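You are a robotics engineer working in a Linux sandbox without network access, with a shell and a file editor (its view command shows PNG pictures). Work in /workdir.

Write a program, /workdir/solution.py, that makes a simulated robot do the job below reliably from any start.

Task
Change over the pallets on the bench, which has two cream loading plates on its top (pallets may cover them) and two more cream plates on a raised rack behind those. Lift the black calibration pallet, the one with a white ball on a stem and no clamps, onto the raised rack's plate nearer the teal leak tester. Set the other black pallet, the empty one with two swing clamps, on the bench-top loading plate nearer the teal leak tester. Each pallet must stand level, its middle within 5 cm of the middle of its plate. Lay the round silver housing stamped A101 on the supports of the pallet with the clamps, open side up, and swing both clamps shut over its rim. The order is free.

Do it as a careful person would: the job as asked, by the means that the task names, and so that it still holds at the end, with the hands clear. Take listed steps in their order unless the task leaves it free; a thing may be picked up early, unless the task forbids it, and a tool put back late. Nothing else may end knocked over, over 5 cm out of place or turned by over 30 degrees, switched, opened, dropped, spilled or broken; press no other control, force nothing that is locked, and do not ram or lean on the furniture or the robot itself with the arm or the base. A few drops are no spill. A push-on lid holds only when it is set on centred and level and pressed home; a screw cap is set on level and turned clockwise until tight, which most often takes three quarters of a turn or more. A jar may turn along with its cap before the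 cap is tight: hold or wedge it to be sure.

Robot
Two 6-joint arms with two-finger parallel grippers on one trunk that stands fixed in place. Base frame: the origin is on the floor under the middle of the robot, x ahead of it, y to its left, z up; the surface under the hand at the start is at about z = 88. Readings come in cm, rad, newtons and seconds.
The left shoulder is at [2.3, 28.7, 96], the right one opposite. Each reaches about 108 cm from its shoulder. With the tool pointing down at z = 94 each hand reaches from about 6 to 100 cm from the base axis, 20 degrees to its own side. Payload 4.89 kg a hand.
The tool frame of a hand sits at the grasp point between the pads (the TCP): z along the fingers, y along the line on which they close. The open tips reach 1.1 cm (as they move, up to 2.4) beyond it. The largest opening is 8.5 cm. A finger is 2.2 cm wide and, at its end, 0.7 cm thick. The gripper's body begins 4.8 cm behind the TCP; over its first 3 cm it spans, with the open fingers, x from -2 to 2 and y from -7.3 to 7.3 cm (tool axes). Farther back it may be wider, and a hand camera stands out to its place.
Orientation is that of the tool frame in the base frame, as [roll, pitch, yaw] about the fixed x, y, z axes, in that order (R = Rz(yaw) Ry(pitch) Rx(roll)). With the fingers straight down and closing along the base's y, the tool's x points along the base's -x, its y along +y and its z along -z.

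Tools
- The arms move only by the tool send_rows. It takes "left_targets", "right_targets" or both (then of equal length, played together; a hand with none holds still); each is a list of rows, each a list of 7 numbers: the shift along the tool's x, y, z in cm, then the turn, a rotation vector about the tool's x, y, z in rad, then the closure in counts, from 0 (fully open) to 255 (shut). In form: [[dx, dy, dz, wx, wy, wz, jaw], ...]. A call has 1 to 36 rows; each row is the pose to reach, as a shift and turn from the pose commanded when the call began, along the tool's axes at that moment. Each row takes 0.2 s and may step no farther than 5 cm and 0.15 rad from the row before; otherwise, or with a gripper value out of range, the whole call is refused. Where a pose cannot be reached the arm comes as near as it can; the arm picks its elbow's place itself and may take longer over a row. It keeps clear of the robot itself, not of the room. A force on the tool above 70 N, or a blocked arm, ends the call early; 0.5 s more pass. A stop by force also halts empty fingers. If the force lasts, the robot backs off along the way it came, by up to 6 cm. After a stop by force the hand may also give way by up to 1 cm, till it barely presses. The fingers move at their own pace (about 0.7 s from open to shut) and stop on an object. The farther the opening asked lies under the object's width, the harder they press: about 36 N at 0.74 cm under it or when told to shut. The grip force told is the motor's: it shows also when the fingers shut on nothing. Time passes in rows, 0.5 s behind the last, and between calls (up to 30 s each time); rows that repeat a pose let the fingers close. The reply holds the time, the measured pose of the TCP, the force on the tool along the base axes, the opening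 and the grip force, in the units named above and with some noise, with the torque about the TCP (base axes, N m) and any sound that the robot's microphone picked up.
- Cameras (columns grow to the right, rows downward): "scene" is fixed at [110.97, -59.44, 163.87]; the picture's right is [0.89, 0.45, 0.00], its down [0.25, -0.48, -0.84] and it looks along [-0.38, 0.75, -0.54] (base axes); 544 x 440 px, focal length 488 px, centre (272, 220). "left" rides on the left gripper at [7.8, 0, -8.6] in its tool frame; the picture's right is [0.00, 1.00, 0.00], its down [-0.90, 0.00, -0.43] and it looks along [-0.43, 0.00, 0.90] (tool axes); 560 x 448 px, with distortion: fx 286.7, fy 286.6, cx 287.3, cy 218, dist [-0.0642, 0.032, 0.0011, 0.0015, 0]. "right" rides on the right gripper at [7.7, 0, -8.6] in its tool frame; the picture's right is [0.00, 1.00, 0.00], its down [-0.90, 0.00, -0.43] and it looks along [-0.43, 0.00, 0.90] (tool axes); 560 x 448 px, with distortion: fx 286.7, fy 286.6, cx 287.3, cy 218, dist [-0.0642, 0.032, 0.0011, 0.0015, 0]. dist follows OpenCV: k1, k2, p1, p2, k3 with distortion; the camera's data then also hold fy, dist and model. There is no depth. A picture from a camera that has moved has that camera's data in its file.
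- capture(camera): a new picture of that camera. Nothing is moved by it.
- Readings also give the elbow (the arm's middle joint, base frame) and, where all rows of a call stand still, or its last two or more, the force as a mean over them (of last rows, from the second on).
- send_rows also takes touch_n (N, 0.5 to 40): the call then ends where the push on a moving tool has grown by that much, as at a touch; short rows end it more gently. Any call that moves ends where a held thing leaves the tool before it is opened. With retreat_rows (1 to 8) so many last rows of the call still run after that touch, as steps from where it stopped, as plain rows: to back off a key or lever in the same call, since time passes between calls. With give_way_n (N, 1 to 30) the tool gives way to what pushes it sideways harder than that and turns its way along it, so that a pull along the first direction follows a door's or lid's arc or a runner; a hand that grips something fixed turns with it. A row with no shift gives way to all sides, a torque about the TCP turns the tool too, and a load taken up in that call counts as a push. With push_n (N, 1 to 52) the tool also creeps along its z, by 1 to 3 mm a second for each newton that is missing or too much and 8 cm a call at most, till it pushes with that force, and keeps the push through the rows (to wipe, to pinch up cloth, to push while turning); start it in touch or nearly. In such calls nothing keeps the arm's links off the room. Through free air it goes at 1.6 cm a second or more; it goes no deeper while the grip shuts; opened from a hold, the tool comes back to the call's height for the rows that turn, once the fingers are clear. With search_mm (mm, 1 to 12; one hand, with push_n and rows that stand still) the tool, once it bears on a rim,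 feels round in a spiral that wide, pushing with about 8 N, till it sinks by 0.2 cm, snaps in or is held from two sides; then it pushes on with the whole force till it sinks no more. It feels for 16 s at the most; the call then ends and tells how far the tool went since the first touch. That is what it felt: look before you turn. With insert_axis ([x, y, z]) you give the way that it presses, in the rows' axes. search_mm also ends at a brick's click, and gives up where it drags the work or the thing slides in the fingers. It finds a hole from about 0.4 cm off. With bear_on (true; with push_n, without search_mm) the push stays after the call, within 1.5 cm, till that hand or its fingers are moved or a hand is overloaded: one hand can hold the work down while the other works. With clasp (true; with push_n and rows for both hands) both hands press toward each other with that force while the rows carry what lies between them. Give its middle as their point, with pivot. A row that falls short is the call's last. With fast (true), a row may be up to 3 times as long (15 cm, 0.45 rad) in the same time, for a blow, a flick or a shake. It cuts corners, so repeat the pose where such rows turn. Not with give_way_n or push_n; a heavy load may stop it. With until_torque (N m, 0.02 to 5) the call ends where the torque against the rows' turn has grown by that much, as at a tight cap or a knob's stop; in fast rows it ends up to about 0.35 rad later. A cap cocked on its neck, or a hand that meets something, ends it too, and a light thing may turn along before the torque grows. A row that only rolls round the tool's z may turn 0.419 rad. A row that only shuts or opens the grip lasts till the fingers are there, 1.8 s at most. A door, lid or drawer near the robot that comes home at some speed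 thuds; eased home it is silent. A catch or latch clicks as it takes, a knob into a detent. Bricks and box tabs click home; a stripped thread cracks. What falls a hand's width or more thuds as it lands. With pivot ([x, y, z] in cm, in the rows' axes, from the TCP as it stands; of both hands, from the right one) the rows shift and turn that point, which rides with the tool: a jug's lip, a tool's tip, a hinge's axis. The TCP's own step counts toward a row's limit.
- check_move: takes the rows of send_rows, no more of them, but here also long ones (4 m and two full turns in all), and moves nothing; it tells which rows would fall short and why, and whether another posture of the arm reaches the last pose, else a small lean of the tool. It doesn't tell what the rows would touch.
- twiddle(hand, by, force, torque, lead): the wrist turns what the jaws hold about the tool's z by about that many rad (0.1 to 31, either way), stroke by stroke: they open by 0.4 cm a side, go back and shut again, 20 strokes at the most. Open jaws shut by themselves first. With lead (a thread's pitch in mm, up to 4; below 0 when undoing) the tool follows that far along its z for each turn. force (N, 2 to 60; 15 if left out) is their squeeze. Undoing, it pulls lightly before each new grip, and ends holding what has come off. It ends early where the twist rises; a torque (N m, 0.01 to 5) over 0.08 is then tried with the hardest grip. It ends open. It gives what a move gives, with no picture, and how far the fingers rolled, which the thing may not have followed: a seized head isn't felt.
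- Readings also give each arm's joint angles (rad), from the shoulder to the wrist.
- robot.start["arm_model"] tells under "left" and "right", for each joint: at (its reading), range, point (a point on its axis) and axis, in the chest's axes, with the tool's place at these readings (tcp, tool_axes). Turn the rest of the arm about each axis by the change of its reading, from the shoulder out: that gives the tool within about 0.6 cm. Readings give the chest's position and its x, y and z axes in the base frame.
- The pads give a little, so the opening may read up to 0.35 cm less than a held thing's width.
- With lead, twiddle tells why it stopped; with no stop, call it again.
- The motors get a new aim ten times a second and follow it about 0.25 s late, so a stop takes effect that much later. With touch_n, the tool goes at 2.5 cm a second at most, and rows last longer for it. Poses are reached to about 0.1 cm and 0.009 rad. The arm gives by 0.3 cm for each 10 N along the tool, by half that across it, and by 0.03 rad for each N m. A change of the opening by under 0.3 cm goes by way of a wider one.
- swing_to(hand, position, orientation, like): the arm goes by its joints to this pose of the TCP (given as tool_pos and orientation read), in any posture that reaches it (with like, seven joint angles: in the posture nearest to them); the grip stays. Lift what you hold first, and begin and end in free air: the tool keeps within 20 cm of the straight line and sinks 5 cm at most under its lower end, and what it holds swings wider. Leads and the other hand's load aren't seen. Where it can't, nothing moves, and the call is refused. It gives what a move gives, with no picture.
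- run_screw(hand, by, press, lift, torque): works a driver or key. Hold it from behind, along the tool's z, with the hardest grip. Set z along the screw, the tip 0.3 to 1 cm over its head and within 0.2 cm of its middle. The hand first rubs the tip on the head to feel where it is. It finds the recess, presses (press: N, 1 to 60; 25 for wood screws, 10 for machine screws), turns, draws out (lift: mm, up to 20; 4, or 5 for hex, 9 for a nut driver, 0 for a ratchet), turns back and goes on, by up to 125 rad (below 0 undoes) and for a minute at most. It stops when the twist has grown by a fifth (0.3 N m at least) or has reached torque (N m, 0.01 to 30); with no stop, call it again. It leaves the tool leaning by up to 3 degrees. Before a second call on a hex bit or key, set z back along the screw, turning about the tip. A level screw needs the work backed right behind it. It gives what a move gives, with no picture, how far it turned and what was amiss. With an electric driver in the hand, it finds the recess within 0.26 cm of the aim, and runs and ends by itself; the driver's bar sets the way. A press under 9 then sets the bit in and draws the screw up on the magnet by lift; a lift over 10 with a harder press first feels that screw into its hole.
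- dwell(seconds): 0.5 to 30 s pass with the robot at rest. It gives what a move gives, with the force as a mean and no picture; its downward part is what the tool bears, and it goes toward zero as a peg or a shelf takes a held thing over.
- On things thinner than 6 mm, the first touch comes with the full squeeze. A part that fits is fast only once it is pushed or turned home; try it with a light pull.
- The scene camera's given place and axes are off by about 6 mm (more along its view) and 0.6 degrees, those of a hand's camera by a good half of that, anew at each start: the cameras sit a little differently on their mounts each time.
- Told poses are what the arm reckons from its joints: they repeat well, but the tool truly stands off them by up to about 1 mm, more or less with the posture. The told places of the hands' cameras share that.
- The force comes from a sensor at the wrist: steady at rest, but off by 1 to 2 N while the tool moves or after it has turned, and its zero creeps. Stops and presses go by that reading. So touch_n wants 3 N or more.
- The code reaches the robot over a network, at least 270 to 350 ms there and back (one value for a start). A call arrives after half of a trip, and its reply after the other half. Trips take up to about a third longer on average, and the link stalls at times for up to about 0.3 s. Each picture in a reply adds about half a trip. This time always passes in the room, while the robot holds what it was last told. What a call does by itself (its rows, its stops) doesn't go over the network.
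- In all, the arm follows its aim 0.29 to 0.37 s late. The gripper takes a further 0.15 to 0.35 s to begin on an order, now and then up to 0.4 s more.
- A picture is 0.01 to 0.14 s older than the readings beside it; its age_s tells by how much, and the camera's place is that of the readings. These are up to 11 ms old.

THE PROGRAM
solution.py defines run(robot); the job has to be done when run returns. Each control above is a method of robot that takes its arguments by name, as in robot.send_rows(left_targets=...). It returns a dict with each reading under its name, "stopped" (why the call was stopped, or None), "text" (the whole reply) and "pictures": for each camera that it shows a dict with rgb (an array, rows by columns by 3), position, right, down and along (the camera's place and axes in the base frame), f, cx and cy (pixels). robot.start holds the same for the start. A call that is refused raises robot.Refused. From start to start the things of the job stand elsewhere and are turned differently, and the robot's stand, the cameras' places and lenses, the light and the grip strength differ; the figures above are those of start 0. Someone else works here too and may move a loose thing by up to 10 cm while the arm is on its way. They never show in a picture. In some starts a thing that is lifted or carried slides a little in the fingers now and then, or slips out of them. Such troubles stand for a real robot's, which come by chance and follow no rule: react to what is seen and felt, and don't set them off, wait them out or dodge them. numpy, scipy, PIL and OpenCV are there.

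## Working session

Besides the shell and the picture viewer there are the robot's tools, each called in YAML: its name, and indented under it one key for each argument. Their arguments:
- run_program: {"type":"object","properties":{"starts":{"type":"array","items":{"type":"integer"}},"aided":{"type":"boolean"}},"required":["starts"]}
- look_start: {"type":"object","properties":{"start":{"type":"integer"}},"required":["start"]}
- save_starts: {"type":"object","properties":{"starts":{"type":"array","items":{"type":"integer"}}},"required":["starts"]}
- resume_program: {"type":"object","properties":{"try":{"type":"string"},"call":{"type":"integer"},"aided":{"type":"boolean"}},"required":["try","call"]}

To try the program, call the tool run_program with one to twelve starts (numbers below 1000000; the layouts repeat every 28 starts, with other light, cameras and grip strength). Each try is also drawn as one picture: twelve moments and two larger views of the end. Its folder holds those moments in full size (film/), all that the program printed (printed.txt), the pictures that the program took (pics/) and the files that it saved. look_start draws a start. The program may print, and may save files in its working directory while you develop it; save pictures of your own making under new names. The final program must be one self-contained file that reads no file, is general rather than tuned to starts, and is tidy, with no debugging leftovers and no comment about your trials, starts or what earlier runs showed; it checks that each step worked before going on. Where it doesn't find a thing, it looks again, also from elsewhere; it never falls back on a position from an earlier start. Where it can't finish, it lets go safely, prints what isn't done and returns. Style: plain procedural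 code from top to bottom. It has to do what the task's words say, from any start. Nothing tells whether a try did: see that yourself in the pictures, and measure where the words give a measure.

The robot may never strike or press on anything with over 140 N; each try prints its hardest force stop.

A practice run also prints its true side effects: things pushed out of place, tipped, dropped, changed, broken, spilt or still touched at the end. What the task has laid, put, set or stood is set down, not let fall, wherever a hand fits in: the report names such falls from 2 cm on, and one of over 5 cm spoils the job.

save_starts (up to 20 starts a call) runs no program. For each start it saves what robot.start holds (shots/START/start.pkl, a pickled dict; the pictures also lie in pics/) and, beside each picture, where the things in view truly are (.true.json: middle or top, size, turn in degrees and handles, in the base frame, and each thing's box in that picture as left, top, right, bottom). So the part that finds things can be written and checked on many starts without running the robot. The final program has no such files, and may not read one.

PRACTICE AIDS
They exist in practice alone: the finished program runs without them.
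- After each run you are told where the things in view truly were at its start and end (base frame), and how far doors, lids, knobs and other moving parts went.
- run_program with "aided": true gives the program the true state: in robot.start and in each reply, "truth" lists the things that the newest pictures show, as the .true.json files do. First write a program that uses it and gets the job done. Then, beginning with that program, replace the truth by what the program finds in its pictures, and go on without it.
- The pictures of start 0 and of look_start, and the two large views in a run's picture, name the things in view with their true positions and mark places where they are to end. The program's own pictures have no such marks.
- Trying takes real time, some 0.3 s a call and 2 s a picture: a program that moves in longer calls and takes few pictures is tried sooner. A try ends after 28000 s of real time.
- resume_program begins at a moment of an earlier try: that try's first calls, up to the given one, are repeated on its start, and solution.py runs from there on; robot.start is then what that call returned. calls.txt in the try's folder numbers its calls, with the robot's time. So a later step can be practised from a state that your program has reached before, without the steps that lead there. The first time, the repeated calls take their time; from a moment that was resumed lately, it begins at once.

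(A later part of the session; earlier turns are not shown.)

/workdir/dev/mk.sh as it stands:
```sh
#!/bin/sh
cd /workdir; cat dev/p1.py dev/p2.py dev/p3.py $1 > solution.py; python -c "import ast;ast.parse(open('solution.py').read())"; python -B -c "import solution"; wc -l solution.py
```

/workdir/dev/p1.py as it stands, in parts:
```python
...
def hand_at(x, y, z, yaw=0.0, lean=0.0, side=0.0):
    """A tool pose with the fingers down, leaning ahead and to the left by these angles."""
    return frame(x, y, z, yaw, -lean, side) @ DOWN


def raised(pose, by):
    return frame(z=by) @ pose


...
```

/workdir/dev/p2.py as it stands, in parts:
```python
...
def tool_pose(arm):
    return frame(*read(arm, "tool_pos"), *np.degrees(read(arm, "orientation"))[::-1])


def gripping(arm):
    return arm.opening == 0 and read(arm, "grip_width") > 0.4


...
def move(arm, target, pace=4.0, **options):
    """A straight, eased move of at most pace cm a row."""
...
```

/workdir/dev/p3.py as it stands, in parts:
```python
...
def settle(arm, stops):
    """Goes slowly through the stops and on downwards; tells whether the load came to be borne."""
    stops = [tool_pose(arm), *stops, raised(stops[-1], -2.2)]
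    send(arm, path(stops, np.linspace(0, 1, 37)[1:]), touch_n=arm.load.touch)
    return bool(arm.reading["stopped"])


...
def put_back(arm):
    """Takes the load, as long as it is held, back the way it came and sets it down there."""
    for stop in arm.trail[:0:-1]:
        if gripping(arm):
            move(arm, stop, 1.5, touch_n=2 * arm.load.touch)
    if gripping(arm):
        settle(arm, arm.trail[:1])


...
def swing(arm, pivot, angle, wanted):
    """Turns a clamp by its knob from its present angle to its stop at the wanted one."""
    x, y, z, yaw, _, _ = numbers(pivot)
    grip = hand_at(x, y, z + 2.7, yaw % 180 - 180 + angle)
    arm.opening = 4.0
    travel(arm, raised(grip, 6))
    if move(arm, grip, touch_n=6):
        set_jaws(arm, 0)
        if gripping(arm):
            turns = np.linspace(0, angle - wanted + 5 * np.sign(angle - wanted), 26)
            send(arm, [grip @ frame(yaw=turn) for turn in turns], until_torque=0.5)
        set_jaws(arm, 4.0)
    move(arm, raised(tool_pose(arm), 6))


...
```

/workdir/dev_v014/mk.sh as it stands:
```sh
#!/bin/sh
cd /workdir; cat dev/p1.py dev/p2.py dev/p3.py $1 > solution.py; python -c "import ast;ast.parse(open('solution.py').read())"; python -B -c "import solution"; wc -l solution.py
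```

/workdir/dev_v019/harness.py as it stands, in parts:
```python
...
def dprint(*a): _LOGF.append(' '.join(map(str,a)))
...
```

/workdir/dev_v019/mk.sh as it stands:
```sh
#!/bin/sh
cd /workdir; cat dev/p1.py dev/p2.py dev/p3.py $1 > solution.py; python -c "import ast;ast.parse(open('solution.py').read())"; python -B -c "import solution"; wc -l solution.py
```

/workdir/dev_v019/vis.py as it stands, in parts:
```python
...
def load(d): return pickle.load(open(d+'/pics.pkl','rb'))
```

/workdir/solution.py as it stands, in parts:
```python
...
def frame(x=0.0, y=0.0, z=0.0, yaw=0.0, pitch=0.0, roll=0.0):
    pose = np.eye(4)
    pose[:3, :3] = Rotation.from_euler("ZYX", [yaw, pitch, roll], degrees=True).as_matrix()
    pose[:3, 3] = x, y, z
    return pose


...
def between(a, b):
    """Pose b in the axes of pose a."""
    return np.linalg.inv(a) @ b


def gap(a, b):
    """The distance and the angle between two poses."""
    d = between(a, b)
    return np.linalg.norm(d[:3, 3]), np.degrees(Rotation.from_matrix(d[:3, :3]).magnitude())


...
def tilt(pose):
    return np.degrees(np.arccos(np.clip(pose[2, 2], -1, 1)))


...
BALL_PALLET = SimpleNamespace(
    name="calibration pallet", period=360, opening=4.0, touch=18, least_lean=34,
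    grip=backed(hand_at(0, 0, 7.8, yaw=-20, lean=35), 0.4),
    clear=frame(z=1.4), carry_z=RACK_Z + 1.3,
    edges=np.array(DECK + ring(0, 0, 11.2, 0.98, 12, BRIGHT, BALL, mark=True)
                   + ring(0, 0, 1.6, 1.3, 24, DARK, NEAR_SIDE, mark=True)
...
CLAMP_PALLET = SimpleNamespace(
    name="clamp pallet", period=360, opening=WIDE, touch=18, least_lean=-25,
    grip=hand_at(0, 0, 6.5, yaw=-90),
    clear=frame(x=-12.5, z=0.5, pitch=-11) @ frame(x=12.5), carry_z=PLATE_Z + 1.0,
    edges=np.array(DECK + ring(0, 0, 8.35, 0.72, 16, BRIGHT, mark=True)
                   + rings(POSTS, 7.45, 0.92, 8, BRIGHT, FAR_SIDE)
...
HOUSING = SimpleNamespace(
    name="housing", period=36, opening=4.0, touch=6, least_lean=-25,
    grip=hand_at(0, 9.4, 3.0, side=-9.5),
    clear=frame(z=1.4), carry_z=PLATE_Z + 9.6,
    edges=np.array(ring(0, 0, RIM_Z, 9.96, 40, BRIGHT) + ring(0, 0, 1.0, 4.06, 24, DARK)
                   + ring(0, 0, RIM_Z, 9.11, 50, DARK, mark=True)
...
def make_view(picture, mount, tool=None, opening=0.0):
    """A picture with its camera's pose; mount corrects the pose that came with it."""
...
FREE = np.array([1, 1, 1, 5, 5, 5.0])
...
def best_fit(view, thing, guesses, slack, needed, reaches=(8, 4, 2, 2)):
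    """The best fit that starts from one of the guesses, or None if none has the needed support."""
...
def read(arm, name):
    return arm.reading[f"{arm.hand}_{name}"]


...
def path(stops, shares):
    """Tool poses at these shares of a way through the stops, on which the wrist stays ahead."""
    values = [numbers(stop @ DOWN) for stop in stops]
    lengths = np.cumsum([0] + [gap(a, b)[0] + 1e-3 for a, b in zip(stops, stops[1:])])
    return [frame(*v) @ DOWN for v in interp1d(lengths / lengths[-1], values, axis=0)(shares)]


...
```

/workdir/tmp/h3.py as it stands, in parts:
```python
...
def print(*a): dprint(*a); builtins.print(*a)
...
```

View /workdir/tmp/r23.png

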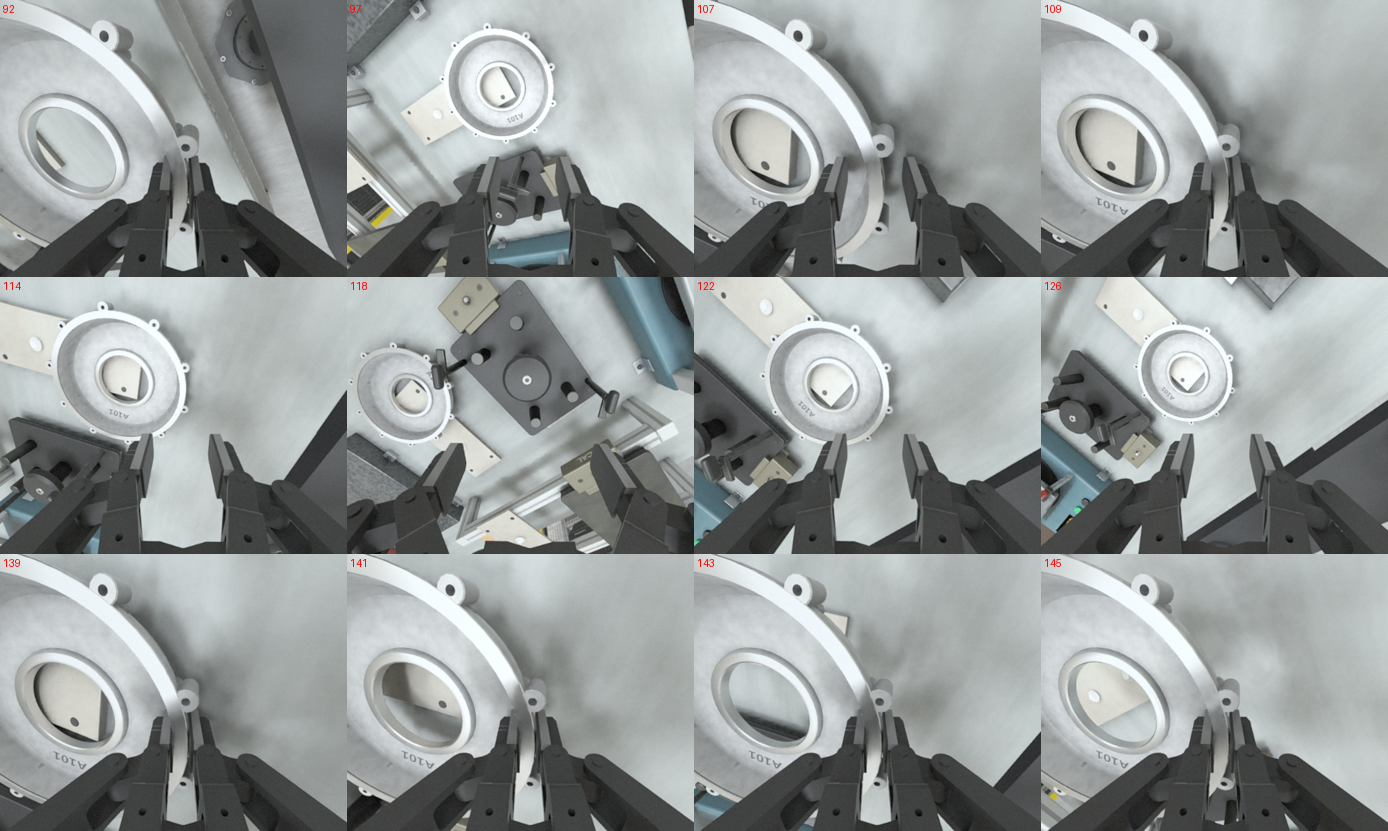

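View /workdir/tmp/r25.png

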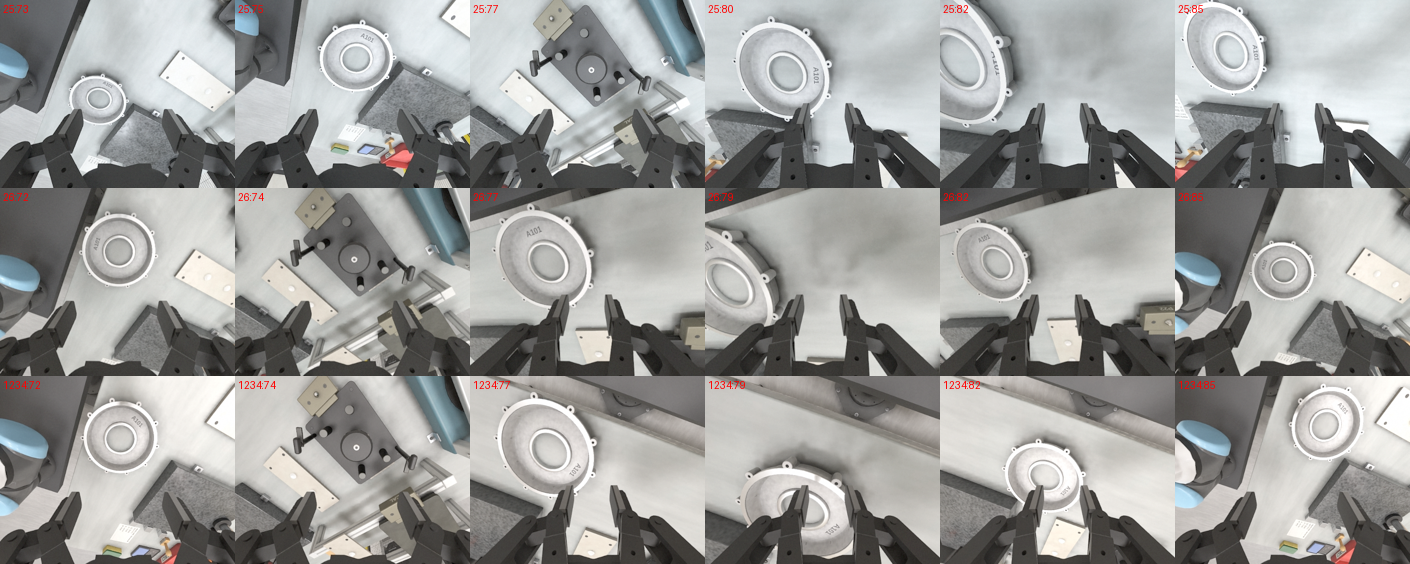

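```bash
cd /workdir; cat > tmp/slide.py <<'EOF'
import sys,glob,json,numpy as np
sys.dont_write_bytecode=True; sys.path.insert(0,'.')
from PIL import Image
from solution import *
import pickle
ref=pickle.load(open('runs/019_start10/pics.pkl','rb'))[12]
CAM=between(ref['tool'],make_view(ref,np.eye(4)).camera)
for d in sorted(glob.glob('runs/021_*')+glob.glob('runs/022_*')):
    held={t.name:[] for t in (BALL_PALLET,CLAMP_PALLET,HOUSING)}
    for f in sorted(glob.glob(d+'/pics/*_left.png'))[8:]:
        p=json.load(open(f[:-3]+'json')); p['rgb']=np.array(Image.open(f).convert('RGB'))
        tool=make_view(p,np.eye(4)).camera@np.linalg.inv(CAM)
        for t,o in ((BALL_PALLET,1),(CLAMP_PALLET,7.9),(HOUSING,1)):
            g=tool@np.linalg.inv(t.grip)
            if tilt(g)>25 or g[2,3]>106: continue
            v=make_view(p,np.eye(4),tool,o)
            q=best_fit(v,t,[tool@frame(pitch=a)@np.linalg.inv(t.grip) for a in (0,-7,7)],FREE,0.75,(20,20,10,10,5,2,2))
            if q is not None and gap(q@t.grip,tool)[0]<2.5 and q[2,3]>89.9: held[t.name].append(between(q,tool))
    out=[]
    for n,G in held.items():
        D=np.array([gap(a,b) for a,b in zip(G,G[1:])] or [(0,0)])
        out.append(f"{n[:5]} n{len(G)} {D[:,0].max():.2f}cm {D[:,1].max():.1f}deg")
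    print(d[5:],*out,'stops',open(d+'/calls.txt').read().count('dwell'),sep=' | ',flush=True)
EOF
python tmp/slide.py; cmp solution.py runs/022_start23/solution.py && echo "solution.py is the tested file"
```

```text
021_start28 | calib n4 0.02cm 0.3deg | clamp n4 0.04cm 0.3deg | housi n6 0.05cm 0.2deg | stops | 0
021_start41 | calib n6 0.38cm 1.8deg | clamp n6 0.67cm 0.4deg | housi n8 0.10cm 0.6deg | stops | 3
021_start62 | calib n4 0.03cm 0.3deg | clamp n4 0.02cm 0.1deg | housi n6 0.62cm 0.4deg | stops | 0
021_start87 | calib n4 0.02cm 0.1deg | clamp n4 0.01cm 0.1deg | housi n6 0.07cm 0.9deg | stops | 0
022_start1234 | calib n4 0.03cm 0.2deg | clamp n4 0.05cm 0.2deg | housi n6 0.61cm 1.5deg | stops | 0
022_start20 | calib n7 0.10cm 1.8deg | clamp n5 0.32cm 1.0deg | housi n6 0.59cm 0.7deg | stops | 1
022_start21 | calib n4 0.02cm 0.2deg | clamp n4 0.01cm 0.0deg | housi n6 0.07cm 0.8deg | stops | 0
022_start22 | calib n4 0.03cm 0.2deg | clamp n4 0.02cm 0.1deg | housi n6 0.10cm 0.5deg | stops | 0
022_start23 | calib n5 0.01cm 0.2deg | clamp n4 0.01cm 0.1deg | housi n9 0.08cm 0.9deg | stops | 2
022_start24 | calib n6 0.40cm 3.7deg | clamp n5 0.62cm 1.0deg | housi n6 0.31cm 0.6deg | stops | 3
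022_start25 | calib n5 0.01cm 0.1deg | clamp n4 0.09cm 1.3deg | housi n7 0.07cm 0.9deg | stops | 0
022_start26 | calib n4 0.37cm 4.7deg | clamp n4 0.01cm 0.1deg | housi n6 0.05cm 0.5deg | stops | 0
022_start27 | calib n4 0.03cm 0.1deg | clamp n4 0.02cm 0.1deg | housi n6 0.07cm 0.6deg | stops | 0
022_start56789 | calib n4 0.01cm 0.1deg | clamp n4 0.00cm 0.0deg | housi n6 0.35cm 1.4deg | stops | 0
solution.py is the tested file
```

```bash
cd /workdir; cp solution.py dev/final.py; for k in 021_start41 022_start20 022_start24; do echo $k $(grep dwell runs/$k/calls.txt | tr '\n' ';'); done; dev/mk.sh dev/harness.py
```

```text
021_start41 30 74.8 s dwell;66 169.3 s dwell;69 181.0 s dwell;
022_start20 67 164.5 s dwell;
022_start24 30 74.7 s dwell;35 95.7 s dwell;67 173.8 s dwell;
860 solution.py
```

run_program:
  starts: [24,41]
  aided: true

```text
start 24: the program ran to its end; ended at 399 s after 145 calls; force stops 0; side effects: none; picture: runs/023_start24/film.png
truly, at the start (base frame, cm): calibration pallet middle [62.9, 27.5, 95.3], turned -90.0 degrees; left buffer slot top [97.8, 27.5, 101.0], turned -90.0 degrees; fixture pallet middle [62.9, 2.5, 94.7], turned -90.0 degrees; left loading station top [65.5, 27.5, 89.2], turned -90.0 degrees; cast housing middle [31.4, -0.2, 89.7], turned -78.0 degrees; seat of pallet twenty-two top [65.5, 2.5, 96.7], turned -90.0 degrees; left swing clamp of pallet twenty-two middle [74.7, 10.2, 101.6], turned to 95.0 degrees (shut 0.0, open 95.0); right swing clamp of pallet twenty-two middle [56.3, -5.2, 101.6], turned to 95.0 degrees (shut 0.0, open 95.0); lid latch middle [60.0, 48.8, 101.2], turned to 0.0 degrees (shut 0.0, open 95.0); tester reset button middle [52.2, 53.0, 94.4], slid to -0.0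 (shut 0.0, open 0.3); leak test button middle [52.2, 58.0, 94.4], slid to -0.0 (shut 0.0, open 0.3)
truly, at the end (base frame, cm): calibration pallet middle [95.2, 27.5, 107.1], turned -90.0 degrees; left buffer slot top [97.8, 27.5, 101.0], turned -90.0 degrees; fixture pallet middle [62.8, 27.5, 94.7], turned -90.0 degrees; cast housing middle [65.5, 27.4, 98.4], turned -12.0 degrees; seat of pallet twenty-two top [65.5, 27.5, 96.7], turned -90.0 degrees; left swing clamp of pallet twenty-two middle [74.1, 35.2, 101.6], turned to 0.0 degrees (shut 0.0, open 95.0); right swing clamp of pallet twenty-two middle [56.9, 19.8, 101.6], turned to -0.0 degrees (shut 0.0, open 95.0); lid latch middle [60.0, 48.8, 101.2], turned to 0.0 degrees (shut 0.0, open 95.0); leak tester lid middle [70.9, 62.0, 98.9], turned to -0.0 degrees (shut 0.0, open 100.0); leak test button middle [52.2, 58.0, 94.4], slid to -0.0 (shut 0.0, open 0.3)
truly, parts that move: left swing clamp of pallet twenty-two turns from 0 (shut) to 95 (open) degrees: 95 at the start, -0 to 95 on the way, 0 at the end; right swing clamp of pallet twenty-two turns from 0 (shut) to 95 (open) degrees: 95 at the start, -0 to 95 on the way, -0 at the end; lid latch turns from 0 (shut) to 95 (open) degrees: 0 at the start, 0 to 0 on the way, 0 at the end; tester reset button slides from 0 (shut) to 3 (open) mm: -0 at the start, -0 to -0 on the way, -0 at the end; leak test button slides from 0 (shut) to 3 (open) mm: -0 at the start, -0 to -0 on the way, -0 at the end; leak tester lid turns from 0 (shut) to 100 (open) degrees: -0 at the start, -0 to -0 on the way, -0 at the end; probe carriage slides from 0 (shut) to 90 (open) mm: 0 at the start, 0 to 0 on the way, 0 at the end; probe plunger slides from 0 (shut) to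 60 (open) mm: -0 at the start, -0 to -0 on the way, -0 at the end
Trying again: the clamp pallet is not between the fingers.
Done: both pallets are in place and the housing is clamped.

start 41: the program ran to its end; ended at 394 s after 133 calls; force stops 0; side effects: none; picture: runs/023_start41/film.png
truly, at the start (base frame, cm): calibration pallet middle [67.8, 22.5, 95.3], turned -90.0 degrees; left buffer slot top [102.8, 22.5, 101.0], turned -90.0 degrees; fixture pallet middle [67.8, -2.5, 94.7], turned -90.0 degrees; left loading station top [70.5, 22.5, 89.2], turned -90.0 degrees; cast housing middle [43.8, -35.0, 89.7], turned 47.0 degrees; seat of pallet twenty-two top [70.5, -2.5, 96.7], turned -90.0 degrees; left swing clamp of pallet twenty-two middle [79.7, 5.2, 101.6], turned to 95.0 degrees (shut 0.0, open 95.0); right swing clamp of pallet twenty-two middle [61.3, -10.2, 101.6], turned to 95.0 degrees (shut 0.0, open 95.0)
truly, at the end (base frame, cm): calibration pallet middle [100.1, 22.5, 107.1], turned -90.0 degrees; left buffer slot top [102.8, 22.5, 101.0], turned -90.0 degrees; fixture pallet middle [67.8, 22.5, 94.7], turned -90.0 degrees; cast housing middle [70.5, 22.5, 98.4], turned 96.0 degrees; seat of pallet twenty-two top [70.5, 22.5, 96.7], turned -90.0 degrees; left swing clamp of pallet twenty-two middle [79.1, 30.2, 101.6], turned to 0.0 degrees (shut 0.0, open 95.0); right swing clamp of pallet twenty-two middle [61.8, 14.8, 101.6], turned to 5.5 degrees (shut 0.0, open 95.0); lid latch middle [65.0, 43.8, 101.2], turned to 0.0 degrees (shut 0.0, open 95.0); tester reset button middle [57.2, 48.0, 94.4], slid to -0.0 (shut 0.0, open 0.3); leak tester lid middle [75.9, 57.0, 98.9], turned to -0.0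 degrees (shut 0.0, open 100.0)
truly, parts that move: left swing clamp of pallet twenty-two turns from 0 (shut) to 95 (open) degrees: 95 at the start, -0 to 95 on the way, 0 at the end; right swing clamp of pallet twenty-two turns from 0 (shut) to 95 (open) degrees: 95 at the start, 5.4 to 95 on the way, 5.5 at the end; lid latch turns from 0 (shut) to 95 (open) degrees: 0 at the start, 0 to 0 on the way, 0 at the end; leak tester lid turns from 0 (shut) to 100 (open) degrees: -0 at the start, -0 to -0 on the way, -0 at the end; tester reset button slides from 0 (shut) to 3 (open) mm: -0 at the start, -0 to -0 on the way, -0 at the end; probe plunger slides from 0 (shut) to 60 (open) mm: -0 at the start, -0 to -0 on the way, -0 at the end; probe carriage slides from 0 (shut) to 90 (open) mm: 0 at the start, 0 to 0 on the way, 0 at the end
Done: both pallets are in place and the housing is clamped.
```

```bash
cd /workdir; cp dev/final.py solution.py; for k in 24 41; do echo == $k; dev/lg < runs/023_start$k/log.txt | grep -B2 -A2 STOP | head -62; done
```

```text
== 24
 t97.2 [ 97.6 27.5 110.6 -19.6 -34.7 -0.4] F[0.4, -0.2, -20.3] w1.3 g40.8 
 pic17 fit calib [ 97.8 27.3 102.4 0.1 0.1 0.1] s0.9 true [95.1, 27.5, 108.5] -90.0 0
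 t103.4 [ 97.7 27.5 109.2 -19.4 -34.7 -1.0] F[0.1, -0.8, -19.5] w1.2 g40.9 STOP24 force on the tool changed by as much as 
 t106.2 [ 97.6 27.6 109.2 -19.6 -35.4 -0.4] F[-0.5, 0.5, -0.1] w3.9 g0.1 
 t112.2 [ 91.1 30.0 119.0 -19.6 -35.4 -0.4] F[-0.2, 0.2, -0.1] w3.9 g0.0 
--
 t149.8 [ 64.1 2.4 97.7 -89.7 -0.1 11.2] F[0.3, -0.1, -24.6] w7.8 g41.2 
 pic27 fit clamp [ 65.2 2.4 91.4 0.3 -10.8 0.0] s0.8 true [61.7, 2.5, 96.3] -90.0 10
 t154.1 [ 63.2 2.4 99.9 -90.1 -0.2 10.2] F[2.5, 0.7, 9.6] w0.0 g33.5 STOP3 force on the tool changed by as much as w
Trying again: the clamp pallet is not between the fingers.
 t159.3 [ 63.2 2.4 99.9 -90.1 -0.1 10.5] F[0.0, -0.5, -0.1] w8.5 g0.0 
--
 t206.2 [ 64.1 27.3 98.4 -89.8 -0.6 10.8] F[-0.7, 0.3, -24.9] w7.8 g41.9 
 pic36 fit clamp [ 65.2 27.3 92.0 0.3 -10.6 -0.0] s0.8 true [61.7, 27.5, 96.9] -90.0 10
 t214.0 [ 65.4 27.3 95.7 -89.7 -0.6 0.0] F[0.4, -0.7, -19.1] w7.9 g41.0 STOP27 force on the tool changed by as much as 
 t216.4 [ 65.4 27.3 95.7 -89.7 -0.6 0.0] F[0.5, -0.1, 0.4] w8.5 g0.0 
 t222.3 [ 65.3 27.4 107.7 -89.7 -0.8 0.4] F[0.0, -0.6, -0.3] w8.5 g0.0 
--
 t313.0 [ 57.1 32.1 101.3 60.1 -0.2 -10.1] F[-0.1, -0.2, -5.7] w1.0 g41.5 
 pic51 fit housi [65.5 27.3 98.0 60.2 -0.0 -0.1] s0.9 true [65.5, 27.4, 99.9] -12.0 1
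 t318.3 [ 57.1 32.1 100.0 60.4 -0.2 -9.8] F[0.1, 0.8, -4.0] w1.0 g41.9 STOP19 force on the tool changed by as much as 
 t320.5 [57.1 32.0 99.9 60.4 -0.2 -9.8] F[-0.2, -0.1, -0.5] w4.0 g0.1 
 t326.4 [ 55.3 33.0 111.7 60.4 -0.2 -9.8] F[-0.2, 0.2, 0.1] w4.0 g0.0 
== 41
 t96.2 [102.5 22.6 110.4 -19.2 -35.6 0.0] F[0.0, -0.2, -20.4] w0.9 g37.6 
 pic16 fit calib [102.6 22.5 102.4 0.7 0.0 0.0] s0.9 true [100.1, 22.5, 108.4] -90.0 0
 t102.1 [102.5 22.6 109.2 -19.6 -35.5 -0.0] F[-0.4, -0.6, -19.7] w0.9 g38.2 STOP22 force on the tool changed by as much as 
 t105.2 [102.5 22.6 109.2 -20.0 -35.5 0.4] F[0.1, 0.2, -0.2] w4.0 g0.1 
 t111.3 [ 96. 24.9 118.9 -19.9 -35.5 0.4] F[0.7, -0.1, -0.3] w4.0 g0.1 
--
 t171.2 [ 69. 22.5 98.4 -89.5 0. 10.9] F[0.4, 0.3, -24.2] w7.9 g36.6 
 pic29 fit clamp [ 70.1 22.5 92.1 0.2 -10.8 0.0] s0.8 true [66.6, 22.4, 96.9] -90.0 11
 t178.9 [ 70.4 22.5 95.8 -89.5 0.1 -0.0] F[-1.7, -0.4, -22.3] w7.9 g37.1 STOP26 force on the tool changed by as much as 
 t181.8 [ 70.4 22.5 95.7 -89.5 0. 0.4] F[-0.4, 0.1, 0.1] w8.5 g0.1 
 t187.8 [ 70.3 22.5 107.7 -89.5 0. 0.4] F[-0.1, 0.2, -0.1] w8.5 g0.0 
--
 t283.0 [ 62.2 27.3 101.1 60.1 0.1 -10.2] F[0.0, 0.3, -5.3] w0.9 g37.5 
 pic44 fit housi [70.4 22.6 98.1 60.5 -0.0 -0.0] s0.9 true [70.5, 22.6, 99.9] 96.0 1
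 t289.3 [ 62.2 27.2 99.7 59.6 0.1 -10.5] F[0.2, 0.0, -4.9] w0.9 g37.6 STOP18 force on the tool changed by as much as 
 t291.5 [ 62.3 27.2 99.7 59.6 0.1 -10.5] F[0.2, -0.5, -0.2] w4.0 g0.1 
 t297.6 [ 60.4 28.3 111.5 59.6 0.1 -10.5] F[0.0, 0.3, -0.1] w4.0 g0.1 
--
 t334.8 [ 61.5 14.5 103.4 -45.4 0.1 -0.3] F[-0.2, -0.1, 0.6] w3.9 g0.0 
 t337.0 [ 61.5 14.5 103.4 -45.5 0. -0.3] F[0.1, 0.2, 1.4] w1.1 g37.7 
 t341.1 [ 61.5 14.5 103.4 -81.2 -0. -0.0] F[2.0, 1.3, 0.9] w1.1 g37.8 STOP11 torque grew by the amount asked; the com
 t343.3 [ 61.5 14.5 103.4 -81.1 0. -0.0] F[2.7, 1.4, -0.3] w4.0 g0.1 
 t345.3 [ 61.5 14.5 109.3 -81.1 0. -0.0] F[2.9, 1.3, 0.0] w4.0 g0.2 
--
 t356.9 [ 61.6 14.4 103.3 -82.7 -0.2 -0.2] F[-0.5, -0.5, 0.0] w3.9 g0.0 
 t359.1 [ 61.5 14.5 103.3 -82.7 -0.1 -0.2] F[-2.8, -0.1, 0.4] w1.1 g37.8 
 t367.6 [ 61.5 14.5 103.3 -132.9 -0.1 -0.1] F[1.8, 1.3, 0.5] w1.1 g37.8 STOP23 torque grew by the amount asked; the com
 t369.6 [ 61.5 14.5 103.3 -132.7 -0.1 -0.1] F[2.9, 0.8, 0.0] w4.0 g0.0 
 t371.6 [ 61.5 14.5 109.3 -132.7 -0.1 -0.0] F[2.4, 0.9, 0.1] w4.0 g0.3 
```

```bash
cd /workdir; grep -n "" runs/023_start41/log.txt | sed -n '/t297.6/,$p' | cut -c1-190; echo; sed -n '/t145/,/t170/p' runs/023_start24/log.txt | cut -c1-200 | head -20; echo; grep -h "torque grew" runs/0{14,19,20,23}*/log.txt | cut -c1-150
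```

```text
101:   t297.6 [ 60.49  28.37 111.54  59.68   0.17 -10.52] F[0.0, 0.3, -0.1] T[-0.04, -0.01, -0.01] w4.09 g0.1 
102:   pic45 fit housi [70.45 22.52 96.76 60.06  0.02 -0.  ] s0.97 err [-0.05  0.02  0.06] true [70.5, 22.5, 98.4] 96.0 0
103:   t305.1 [ 70.5   22.55 116.7  -39.68   0.29   0.09] F[7.7, 3.1, -0.1] T[-0.39, 1.11, 0.04] w8.51 g0.1 
104:   pic46 clamp 94 [95.0, 95.0]
105:   pic46 clamp 92 [95.0, 95.0]
106:   t308.4 [ 79.31  30.64 109.32 -43.41   0.    -0.38] F[8.6, 3.3, -0.2] T[-0.43, 1.24, 0.03] w4.03 g0.0 
107:   t312.0 [ 79.27  30.62 103.39 -43.81   0.     0.09] F[0.0, -0.4, 0.3] T[0.06, 0.0, 0.02] w4.03 g0.1 
108:   t314.2 [ 79.27  30.62 103.4  -43.81   0.     0.09] F[0.4, 0.0, 0.2] T[0.01, 0.11, 0.03] w1.19 g37.8 
109:   t320.5 [  79.54   30.6   103.4  -141.21    0.29    0.21] F[13.8, 0.8, 0.2] T[-0.14, 0.83, 1.06] w1.32 g37.5 
110:   t322.9 [  79.54   30.58  103.4  -141.33    0.23    0.09] F[5.6, 1.8, 0.2] T[-0.23, 0.8, 0.01] w3.99 g0.0 
111:   t324.9 [  79.33   30.59  109.42 -142.82    0.23    0.09] F[5.3, 2.2, 0.0] T[-0.29, 0.75, 0.03] w3.99 g0.1 
112:   t331.1 [ 61.68  14.49 109.41 -45.81  -0.     0.21] F[-0.2, 0.4, -0.3] T[-0.04, -0.04, 0.02] w3.99 g0.1 
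113:   t334.8 [ 61.52  14.53 103.42 -45.41   0.11  -0.32] F[-0.2, -0.1, 0.6] T[0.0, -0.01, -0.01] w3.99 g0.0 
114:   t337.0 [ 61.53  14.55 103.44 -45.53   0.    -0.32] F[0.1, 0.2, 1.4] T[0.2, 0.19, -0.02] w1.19 g37.7 
115:   t341.1 [ 61.53  14.54 103.43 -81.22  -0.    -0.09] F[2.0, 1.3, 0.9] T[-0.17, 0.38, -0.03] w1.19 g37.8 stopped in row 11 (left hand): the torque grew by the amount asked; the com
116:   t343.3 [ 61.53  14.54 103.43 -81.11   0.    -0.09] F[2.7, 1.4, -0.3] T[-0.17, 0.39, 0.01] w4.03 g0.1 
117:   t345.3 [ 61.53  14.53 109.39 -81.11   0.    -0.09] F[2.9, 1.3, 0.0] T[-0.19, 0.4, 0.01] w4.03 g0.2 
118:   t349.0 [ 70.51  22.61 116.69 -39.68  -0.06   0.03] F[-0.4, -0.3, -0.1] T[0.03, -0.07, -0.02] w8.51 g0.0 
119:   pic47 clamp 3 [0.0, 57.2]
120:   pic47 clamp 55 [0.0, 57.2]
121:   t353.2 [ 61.6   14.49 109.49 -82.71   0.23  -0.03] F[3.1, 1.7, 0.0] T[-0.22, 0.44, 0.0] w3.99 g0.0 
122:   t356.9 [ 61.63  14.49 103.33 -82.71  -0.29  -0.21] F[-0.5, -0.5, 0.0] T[0.05, -0.06, 0.02] w3.99 g0.0 
123:   t359.1 [ 61.57  14.53 103.34 -82.71  -0.17  -0.21] F[-2.8, -0.1, 0.4] T[0.08, 0.13, 0.01] w1.19 g37.8 
124:   t367.6 [  61.54   14.53  103.34 -132.9    -0.11   -0.15] F[1.8, 1.3, 0.5] T[-0.26, 0.54, -0.05] w1.19 g37.8 stopped in row 23 (left hand): the torque grew by the amount asked; the com
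125:   t369.6 [  61.54   14.53  103.34 -132.79   -0.11   -0.15] F[2.9, 0.8, 0.0] T[-0.09, 0.42, 0.01] w4.03 g0.0 
126:   t371.6 [  61.51   14.51  109.36 -132.79   -0.11   -0.03] F[2.4, 0.9, 0.1] T[-0.12, 0.35, 0.01] w4.03 g0.3 
127:   t377.1 [ 70.44  22.55 112.7  -54.81  -0.11  -0.09] F[-1.8, -0.6, 0.1] T[0.08, -0.26, -0.01] w8.51 g0.1 
128:   pic48 clamp 0 [0.0, 5.5]
129:   pic48 clamp 3 [0.0, 5.5]
130:   t382.9 [ 88.05  25.66 126.99 -11.38 -29.79   0.21] F[-5.8, -2.2, -0.5] T[0.27, -0.71, 0.14] w8.51 g0.1 
131:   pic49 scan calib [102.68  22.58 101.19   0.28  -0.06   0.01] s0.95 err [-0.06  0.06  0.19] true [100.1, 22.5, 107.1] -90.0 0
132:   t386.4 [ 91.82  24.7  125.16 -11.09 -30.19  -0.26] F[-6.1, -1.6, 0.4] T[0.22, -0.71, 0.15] w8.51 g0.0 
133:   pic50 fit calib [102.74  22.55 101.14   0.28   0.03  -0.1 ] s0.92 err [0.02 0.05 0.14] true [100.1, 22.5, 107.1] -90.0 0
134:   t390.4 [ 66.85  23.64 126.46 -16.88  -7.39   0.32] F[-4.5, -2.1, 0.2] T[0.29, -0.62, 0.03] w8.51 g0.1 
135:   pic51 scan housi [70.39 22.54 96.76 60.01  0.02  0.11] s0.99 err [-0.11  0.04  0.06] true [70.5, 22.5, 98.4] 96.0 0
136:   t393.6 [ 67.74  23.35 123.63 -16.82  -6.99  -0.32] F[-5.0, -1.5, -0.1] T[0.18, -0.69, 0.03] w8.51 g0.0 
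137:   pic52 fit housi [70.43 22.52 96.74 59.98  0.04 -0.06] s0.99 err [-0.07  0.02  0.04] true [70.5, 22.5, 98.4] 96.0 0
138:Done: both pallets are in place and the housing is clamped.

   t145.3 [ 65.48   2.42  95.72 -89.7   -0.11   0.38] F[2.5, 1.7, 0.5] T[0.02, -0.62, 0.09] w7.92 g42.1 
   pic26 fit clamp [65.44  2.42 89.19  0.25 -0.39  0.07] s0.84 err [-0.03 -0.1  -0.06] true [62.8, 2.5, 94.7] -90.0 0
   t149.8 [ 64.11   2.45  97.76 -89.7   -0.11  11.21] F[0.3, -0.1, -24.6] T[-0.04, -0.34, 0.0] w7.88 g41.2 
   pic27 fit clamp [ 65.28   2.44  91.4    0.32 -10.86   0.03] s0.82 err [-0.03 -0.08 -0.02] true [61.7, 2.5, 96.3] -90.0 10
   t154.1 [ 63.28   2.41  99.93 -90.1   -0.23  10.23] F[2.5, 0.7, 9.6] T[0.08, -0.01, 0.0] w0.0 g33.5 stopped in row 3 (left hand): the force on the tool changed by as much as w
Trying again: the clamp pallet is not between the fingers.
   t159.3 [ 63.27   2.42  99.93 -90.1   -0.11  10.52] F[0.0, -0.5, -0.1] T[0.07, 0.0, -0.01] w8.5 g0.0 
   t165.3 [ 61.05   2.44 111.19 -90.1   -0.4    9.77] F[0.2, 0.2, -0.1] T[-0.01, 0.02, -0.02] w8.5 g0.1 
   pic28 fit clamp [65.53  2.38 89.19  0.28 -0.34 -0.24] s0.99 err [-0.03 -0.11 -0.06] true [62.9, 2.5, 94.7] -90.0 0
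   t167.8 [ 65.39   2.48 109.   -89.7   -0.17   0.49] F[0.3, 0.1, -0.1] T[-0.01, 0.05, 0.0] w8.5 g0.0 
   t169.4 [ 65.47   2.43 107.7  -89.7   -0.17   0.61] F[0.4, -0.5, 0.5] T[0.08, 0.06, -0.01] w8.5 g0.1 
   pic29 fit clamp [65.54  2.39 89.18  0.3  -0.36 -0.28] s0.97 err [-0.02 -0.1  -0.07] true [62.9, 2.5, 94.7] -90.0 0
   t174.5 [ 65.42   2.42  99.66 -89.7    0.     0.09] F[0.3, -0.5, 0.5] T[0.05, 0.04, 0.03] w8.5 g0.1 
   pic30 fit clamp [65.53  2.38 89.2   0.34 -0.39 -0.14] s0.91 err [-0.04 -0.12 -0.05] true [62.9, 2.5, 94.7] -90.0 0
   t177.9 [ 65.44   2.37  95.72 -89.7   -0.69   0.26] F[-0.2, 0.0, 0.1] T[0.02, -0.03, -0.02] w8.5 g0.1 
   pic31 fit clamp [65.49  2.44 89.2   0.34 -0.43  0.06] s0.85 err [-0.08 -0.08 -0.05] true [62.9, 2.5, 94.7] -90.0 0
   t181.2 [ 65.48   2.39  95.76 -89.7   -0.57   0.44] F[1.4, -1.1, -0.4] T[-0.11, -1.21, 0.21] w7.92 g41.6 
   pic32 fit clamp [65.46  2.46 89.2   0.32 -0.39  0.12] s0.88 err [-0.01 -0.07 -0.05] true [62.8, 2.5, 94.7] -90.0 0
   t185.8 [ 64.11   2.36  97.78 -89.7   -0.57  10.98] F[0.1, 0.2, -24.7] T[-0.09, -0.29, 0.01] w7.88 g40.8 
   pic33 fit clamp [ 65.29   2.37  91.42   0.4  -10.88  -0.04] s0.83 err [-0.02 -0.15 -0.  ] true [61.7, 2.5, 96.3] -90.0 10

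   t327.7 [  56.58   14.49  103.33 -139.61   -0.29   -0.09] F[0.2, -0.2, -1.4] T[0.05, -0.01, 0.34] w1.24 g23.6 stopped in row 26 (left hand): the tor
   t392.9 [  56.54   19.52  103.39 -138.92    0.     -0.03] F[0.6, -2.4, 3.3] T[0.44, 0.08, 0.18] w1.2 g40.6 stopped in row 26 (left hand): the torque
   t330.7 [  56.56   14.48  103.4  -139.49   -0.4    -0.03] F[1.0, -1.9, 0.6] T[0.22, 0.05, 0.3] w1.25 g28.5 stopped in row 26 (left hand): the torque
   t367.8 [  56.66   14.44  103.37 -139.49   -0.4    -0.03] F[-3.8, -2.1, -4.2] T[0.4, -0.66, 0.36] w1.23 g27.3 stopped in row 26 (left hand): the tor
   t342.9 [  61.66   14.42  103.35 -138.4     0.11    0.09] F[-4.5, -2.1, -4.2] T[0.39, -0.47, 0.14] w1.21 g32.9 stopped in row 26 (left hand): the to
   t330.3 [  61.6    14.44  103.38 -138.92    0.11   -0.21] F[1.1, 1.0, -0.6] T[-0.06, 0.15, 0.22] w1.2 g43.6 stopped in row 26 (left hand): the torqu
   t341.1 [ 61.53  14.54 103.43 -81.22  -0.    -0.09] F[2.0, 1.3, 0.9] T[-0.17, 0.38, -0.03] w1.19 g37.8 stopped in row 11 (left hand): the torque gre
   t367.6 [  61.54   14.53  103.34 -132.9    -0.11   -0.15] F[1.8, 1.3, 0.5] T[-0.26, 0.54, -0.05] w1.19 g37.8 stopped in row 23 (left hand): the torq
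```

```bash
cd /workdir; python - <<'EOF'
def sub(path, old, new):
    s=open(path).read(); assert s.count(old)==1,(path,old,s.count(old)); open(path,'w').write(s.replace(old,new))
sub('dev/p3.py','''    stops = [tool_pose(arm), *stops, raised(stops[-1], -2.2)]
    send(arm, path(stops, np.linspace(0, 1, 37)[1:]), touch_n=arm.load.touch)
    return bool(arm.reading["stopped"])
''','''    way = path([tool_pose(arm), *stops, raised(stops[-1], -2.2)], np.linspace(0, 1, 37)[1:])
    for _ in range(3):
        here = np.argmin([gap(tool_pose(arm), pose)[0] for pose in way])
        send(arm, way[here:], touch_n=arm.load.touch)
        # A touch that comes too high may be a mere jolt, so it is felt for again.
        if not gripping(arm) or tool_pose(arm)[2, 3] < stops[-1][2, 3] + 0.5:
            break
    return bool(arm.reading["stopped"])
''')
sub('dev/p3.py','''    grip = hand_at(x, y, z + 2.7, yaw % 180 - 180 + angle)
''','''    grip = hand_at(x, y, z + 2.7, yaw % 180 - 180 + angle)
    home = grip @ frame(yaw=angle - wanted + 5 * np.sign(angle - wanted))
''')
sub('dev/p3.py','''        if gripping(arm):
            turns = np.linspace(0, angle - wanted + 5 * np.sign(angle - wanted), 26)
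            send(arm, [grip @ frame(yaw=turn) for turn in turns], until_torque=0.5)
''','''        for _ in range(4):
            resisted = abs(read(arm, "torque")[2]) > 0.2 and arm.reading["stopped"]
            if resisted or not gripping(arm) or move(arm, home, until_torque=0.5):
                break
''')
EOF
cat > dev/e4.py <<'EOF'

# experiment: every other set-down / swing is cut short as if by a jolt
_send2=send; FLIP={'settle':0,'swing':0}
import inspect
def send(arm,poses,**o):
    kind='swing' if 'until_torque' in o else 'settle' if inspect.stack()[1].function=='settle' else None
    if kind and len(poses)>=(36 if kind=='settle' else 26):
        FLIP[kind]+=1
        _send2(arm,poses[:6 if kind=='settle' else (12,22)[FLIP[kind]%2]],**o); arm.reading=dict(arm.reading,stopped='fake'); dprint('FAKE',kind); return False
    return _send2(arm,poses,**o)
EOF
cat dev/harness.py dev/e4.py > tmp/h4.py; dev/mk.sh tmp/h4.py
```

```text
877 solution.py
```

run_program:
  starts: [41,12]
  aided: true

```text
start 41: the program ran to its end; ended at 450 s after 170 calls; force stops 1, the hardest at 70 N; side effects: none; picture: runs/024_start41/film.png
truly, at the start (base frame, cm): calibration pallet middle [67.8, 22.5, 95.3], turned -90.0 degrees; left buffer slot top [102.8, 22.5, 101.0], turned -90.0 degrees; fixture pallet middle [67.8, -2.5, 94.7], turned -90.0 degrees; left loading station top [70.5, 22.5, 89.2], turned -90.0 degrees; cast housing middle [43.8, -35.0, 89.7], turned 47.0 degrees; seat of pallet twenty-two top [70.5, -2.5, 96.7], turned -90.0 degrees; left swing clamp of pallet twenty-two middle [79.7, 5.2, 101.6], turned to 95.0 degrees (shut 0.0, open 95.0); right swing clamp of pallet twenty-two middle [61.3, -10.2, 101.6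], turned to 95.0 degrees (shut 0.0, open 95.0)
truly, at the end (base frame, cm): calibration pallet middle [100.1, 22.5, 107.1], turned -90.0 degrees; left buffer slot top [102.8, 22.5, 101.0], turned -90.0 degrees; fixture pallet middle [67.8, 22.5, 94.7], turned -90.0 degrees; cast housing middle [70.5, 22.5, 98.4], turned 95.0 degrees; seat of pallet twenty-two top [70.5, 22.5, 96.7], turned -90.0 degrees; left swing clamp of pallet twenty-two middle [79.1, 30.2, 101.6], turned to 0.0 degrees (shut 0.0, open 95.0); right swing clamp of pallet twenty-two middle [61.8, 14.8, 101.6], turned to -0.0 degrees (shut 0.0, open 95.0); lid latch middle [65.0, 43.8, 101.2], turned to 0.0 degrees (shut 0.0, open 95.0); tester reset button middle [57.2, 48.0, 94.4], slid to -0.0 (shut 0.0, open 0.3); leak tester lid middle [75.9, 57.0, 98.9], turned to -0.0 degrees (shut 0.0, open 100.0)
truly, parts that move: left swing clamp of pallet twenty-two turns from 0 (shut) to 95 (open) degrees: 95 at the start, -0 to 95 on the way, 0 at the end; right swing clamp of pallet twenty-two turns from 0 (shut) to 95 (open) degrees: 95 at the start, -0 to 95 on the way, -0 at the end; lid latch turns from 0 (shut) to 95 (open) degrees: 0 at the start, 0 to 0 on the way, 0 at the end; leak tester lid turns from 0 (shut) to 100 (open) degrees: -0 at the start, -0 to -0 on the way, -0 at the end; tester reset button slides from 0 (shut) to 3 (open) mm: -0 at the start, -0 to -0 on the way, -0 at the end; probe plunger slides from 0 (shut) to 60 (open) mm: -0 at the start, -0 to -0 on the way, -0 at the end; probe carriage slides from 0 (shut) to 90 (open) mm: 0 at the start, 0 to 0 on the way, 0 at the end
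5.6     0.29    0.32] F[10.0, 1.0, 0.0] T[-0.22, 0.59, 0.09] w1.19 g38.0  stops so far: 1, the hardest at 70 N
   t399.3 [  79.48   30.56  103.45 -138.69    0.17    0.09] F[1.1, -1.0, -0.1] T[0.13, 0.08, 0.22] w1.19 g38.1 stopped in row 4 (left hand): the torque grew by the amount asked; the comm stops so far: 1, the hardest at 70 N
   t401.3 [  79.48   30.56  103.45 -139.09    0.17    0.09] F[0.2, -0.8, -0.3] T[0.11, 0.05, 0.01] w4.03 g0.1  stops so far: 1, the hardest at 70 N
   t403.3 [  79.45   30.57  109.47 -139.09    0.17    0.09] F[0.1, 0.0, -0.1] T[0.02, 0.03, 0.01] w4.03 g0.0  stops so far: 1, the hardest at 70 N
   t409.3 [ 61.6   14.43 109.37 -45.58  -0.11   0.32] F[-4.9, -2.4, 0.2] T[0.33, -0.7, -0.01] w4.03 g0.1  stops so far: 1, the hardest at 70 N
   t412.9 [ 61.63  14.53 103.34 -45.7   -0.29  -0.09] F[-0.3, -0.2, 0.2] T[0.02, -0.03, 0.0] w4.03 g0.1  stops so far: 1, the hardest at 70 N
   t415.1 [ 61.59  14.5  103.34 -45.7    0.    -0.38] F[-0.9, -1.7, -0.4] T[0.01, 0.04, -0.03] w1.19 g37.8  stops so far: 1, the hardest at 70 N
   t418.6 [ 61.56  14.47 103.36 -91.19  -0.06  -0.21] F[3.5, -2.5, 0.2] T[-0.11, 0.47, 0.11] w1.19 g37.8  stops so far: 1, the hardest at 70 N
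   t422.2 [  61.54   14.51  103.35 -138.98   -0.17   -0.09] F[1.9, 1.1, 0.3] T[-0.09, 0.27, 0.23] w1.19 g37.8 stopped in row 14 (left hand): the torque grew by the amount asked; the com stops so far: 1, the hardest at 70 N
   t424.5 [  61.54   14.51  103.36 -139.43   -0.23   -0.09] F[1.9, 0.7, 0.1] T[-0.11, 0.26, 0.01] w4.03 g0.1  stops so far: 1, the hardest at 70 N
   t426.4 [  61.52   14.54  109.31 -139.43   -0.11   -0.09] F[2.2, 0.4, -0.2] T[-0.06, 0.32, 0.0] w4.03 g0.0  stops so far: 1, the hardest at 70 N
   t432.9 [ 70.44  22.52 116.69 -39.85  -0.23   0.09] F[-3.8, -1.5, -0.3] T[0.18, -0.57, -0.03] w8.51 g0.1  stops so far: 1, the hardest at 70 N
   t437.9 [ 88.03  25.6  126.99 -11.38 -29.91  -0.09] F[-6.7, -2.5, -0.4] T[0.31, -0.84, 0.21] w8.51 g0.0  stops so far: 1, the hardest at 70 N
   t441.2 [ 91.83  24.72 125.17 -11.38 -29.79  -0.09] F[-6.8, -2.5, 0.0] T[0.31, -0.82, 0.21] w8.51 g0.1  stops so far: 1, the hardest at 70 N
   t445.7 [ 66.78  23.55 126.37 -16.48  -7.39   0.03] F[-6.2, -2.3, -0.2] T[0.31, -0.87, 0.01] w8.51 g0.0  stops so far: 1, the hardest at 70 N
   t448.9 [ 67.78  23.42 123.56 -16.99  -7.39   0.03] F[-5.7, -1.9, -0.3] T[0.22, -0.81, 0.01] w8.51 g0.0  stops so far: 1, the hardest at 70 N
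Done: both pallets are in place and the housing is clamped.

start 12: the program ran to its end; ended at 374 s after 134 calls; force stops 0; side effects: none; picture: runs/024_start12/film.png
truly, at the start (base frame, cm): calibration pallet middle [62.9, 22.5, 95.3], turned -90.0 degrees; left buffer slot top [97.8, 22.5, 101.0], turned -90.0 degrees; fixture pallet middle [62.8, -2.5, 94.7], turned -90.0 degrees; left loading station top [65.5, 22.5, 89.2], turned -90.0 degrees; cast housing middle [32.6, -2.5, 89.7], turned 96.0 degrees; seat of pallet twenty-two top [65.5, -2.5, 96.7], turned -90.0 degrees; left swing clamp of pallet twenty-two middle [74.7, 5.2, 101.6], turned to 95.0 degrees (shut 0.0, open 95.0); right swing clamp of pallet twenty-two middle [56.3, -10.2, 101.6], turned to 95.0 degrees (shut 0.0, open 95.0); probe plunger middle [73.0, -35.0, 104.2], slid to -0.0 (shut 0.0, open 6.0); probe carriage middle [79.1, -34.8, 114.7], slid to 0.0 (shut 0.0, open 9.0)
truly, at the end (base frame, cm): calibration pallet middle [95.2, 22.5, 107.1], turned -90.0 degrees; left buffer slot top [97.8, 22.5, 101.0], turned -90.0 degrees; fixture pallet middle [62.9, 22.5, 94.7], turned -90.0 degrees; cast housing middle [65.5, 22.5, 98.4], turned 168.0 degrees; seat of pallet twenty-two top [65.5, 22.5, 96.7], turned -90.0 degrees; left swing clamp of pallet twenty-two middle [74.1, 30.2, 101.6], turned to 0.0 degrees (shut 0.0, open 95.0); right swing clamp of pallet twenty-two middle [56.9, 14.7, 101.6], turned to -0.0 degrees (shut 0.0, open 95.0); lid latch middle [60.0, 43.8, 101.2], turned to 0.0 degrees (shut 0.0, open 95.0); tester reset button middle [52.2, 48.0, 94.4], slid to -0.0 (shut 0.0, open 0.3); leak tester lid middle [70.9,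 57.0, 98.9], turned to -0.0 degrees (shut 0.0, open 100.0); leak test button middle [52.2, 53.0, 94.4], slid to -0.0 (shut 0.0, open 0.3)
truly, parts that move: left swing clamp of pallet twenty-two turns from 0 (shut) to 95 (open) degrees: 95 at the start, -0 to 95 on the way, 0 at the end; right swing clamp of pallet twenty-two turns from 0 (shut) to 95 (open) degrees: 95 at the start, -0 to 95 on the way, -0 at the end; probe plunger slides from 0 (shut) to 60 (open) mm: -0 at the start, -0 to -0 on the way, -0 at the end; probe carriage slides from 0 (shut) to 90 (open) mm: 0 at the start, 0 to 0 on the way, 0 at the end; lid latch turns from 0 (shut) to 95 (open) degrees: 0 at the start, 0 to 0 on the way, 0 at the end; leak tester lid turns from 0 (shut) to 100 (open) degrees: -0 at the start, -0 to -0 on the way, -0 at the end; tester reset button slides from 0 (shut) to 3 (open) mm: -0 at the start, -0 to -0 on the way, -0 at the end; leak test button slides from 0 (shut) to 3 (open) mm: -0 at the start, -0 to -0 on the way, -0 at the end
Done: both pallets are in place and the housing is clamped.
```

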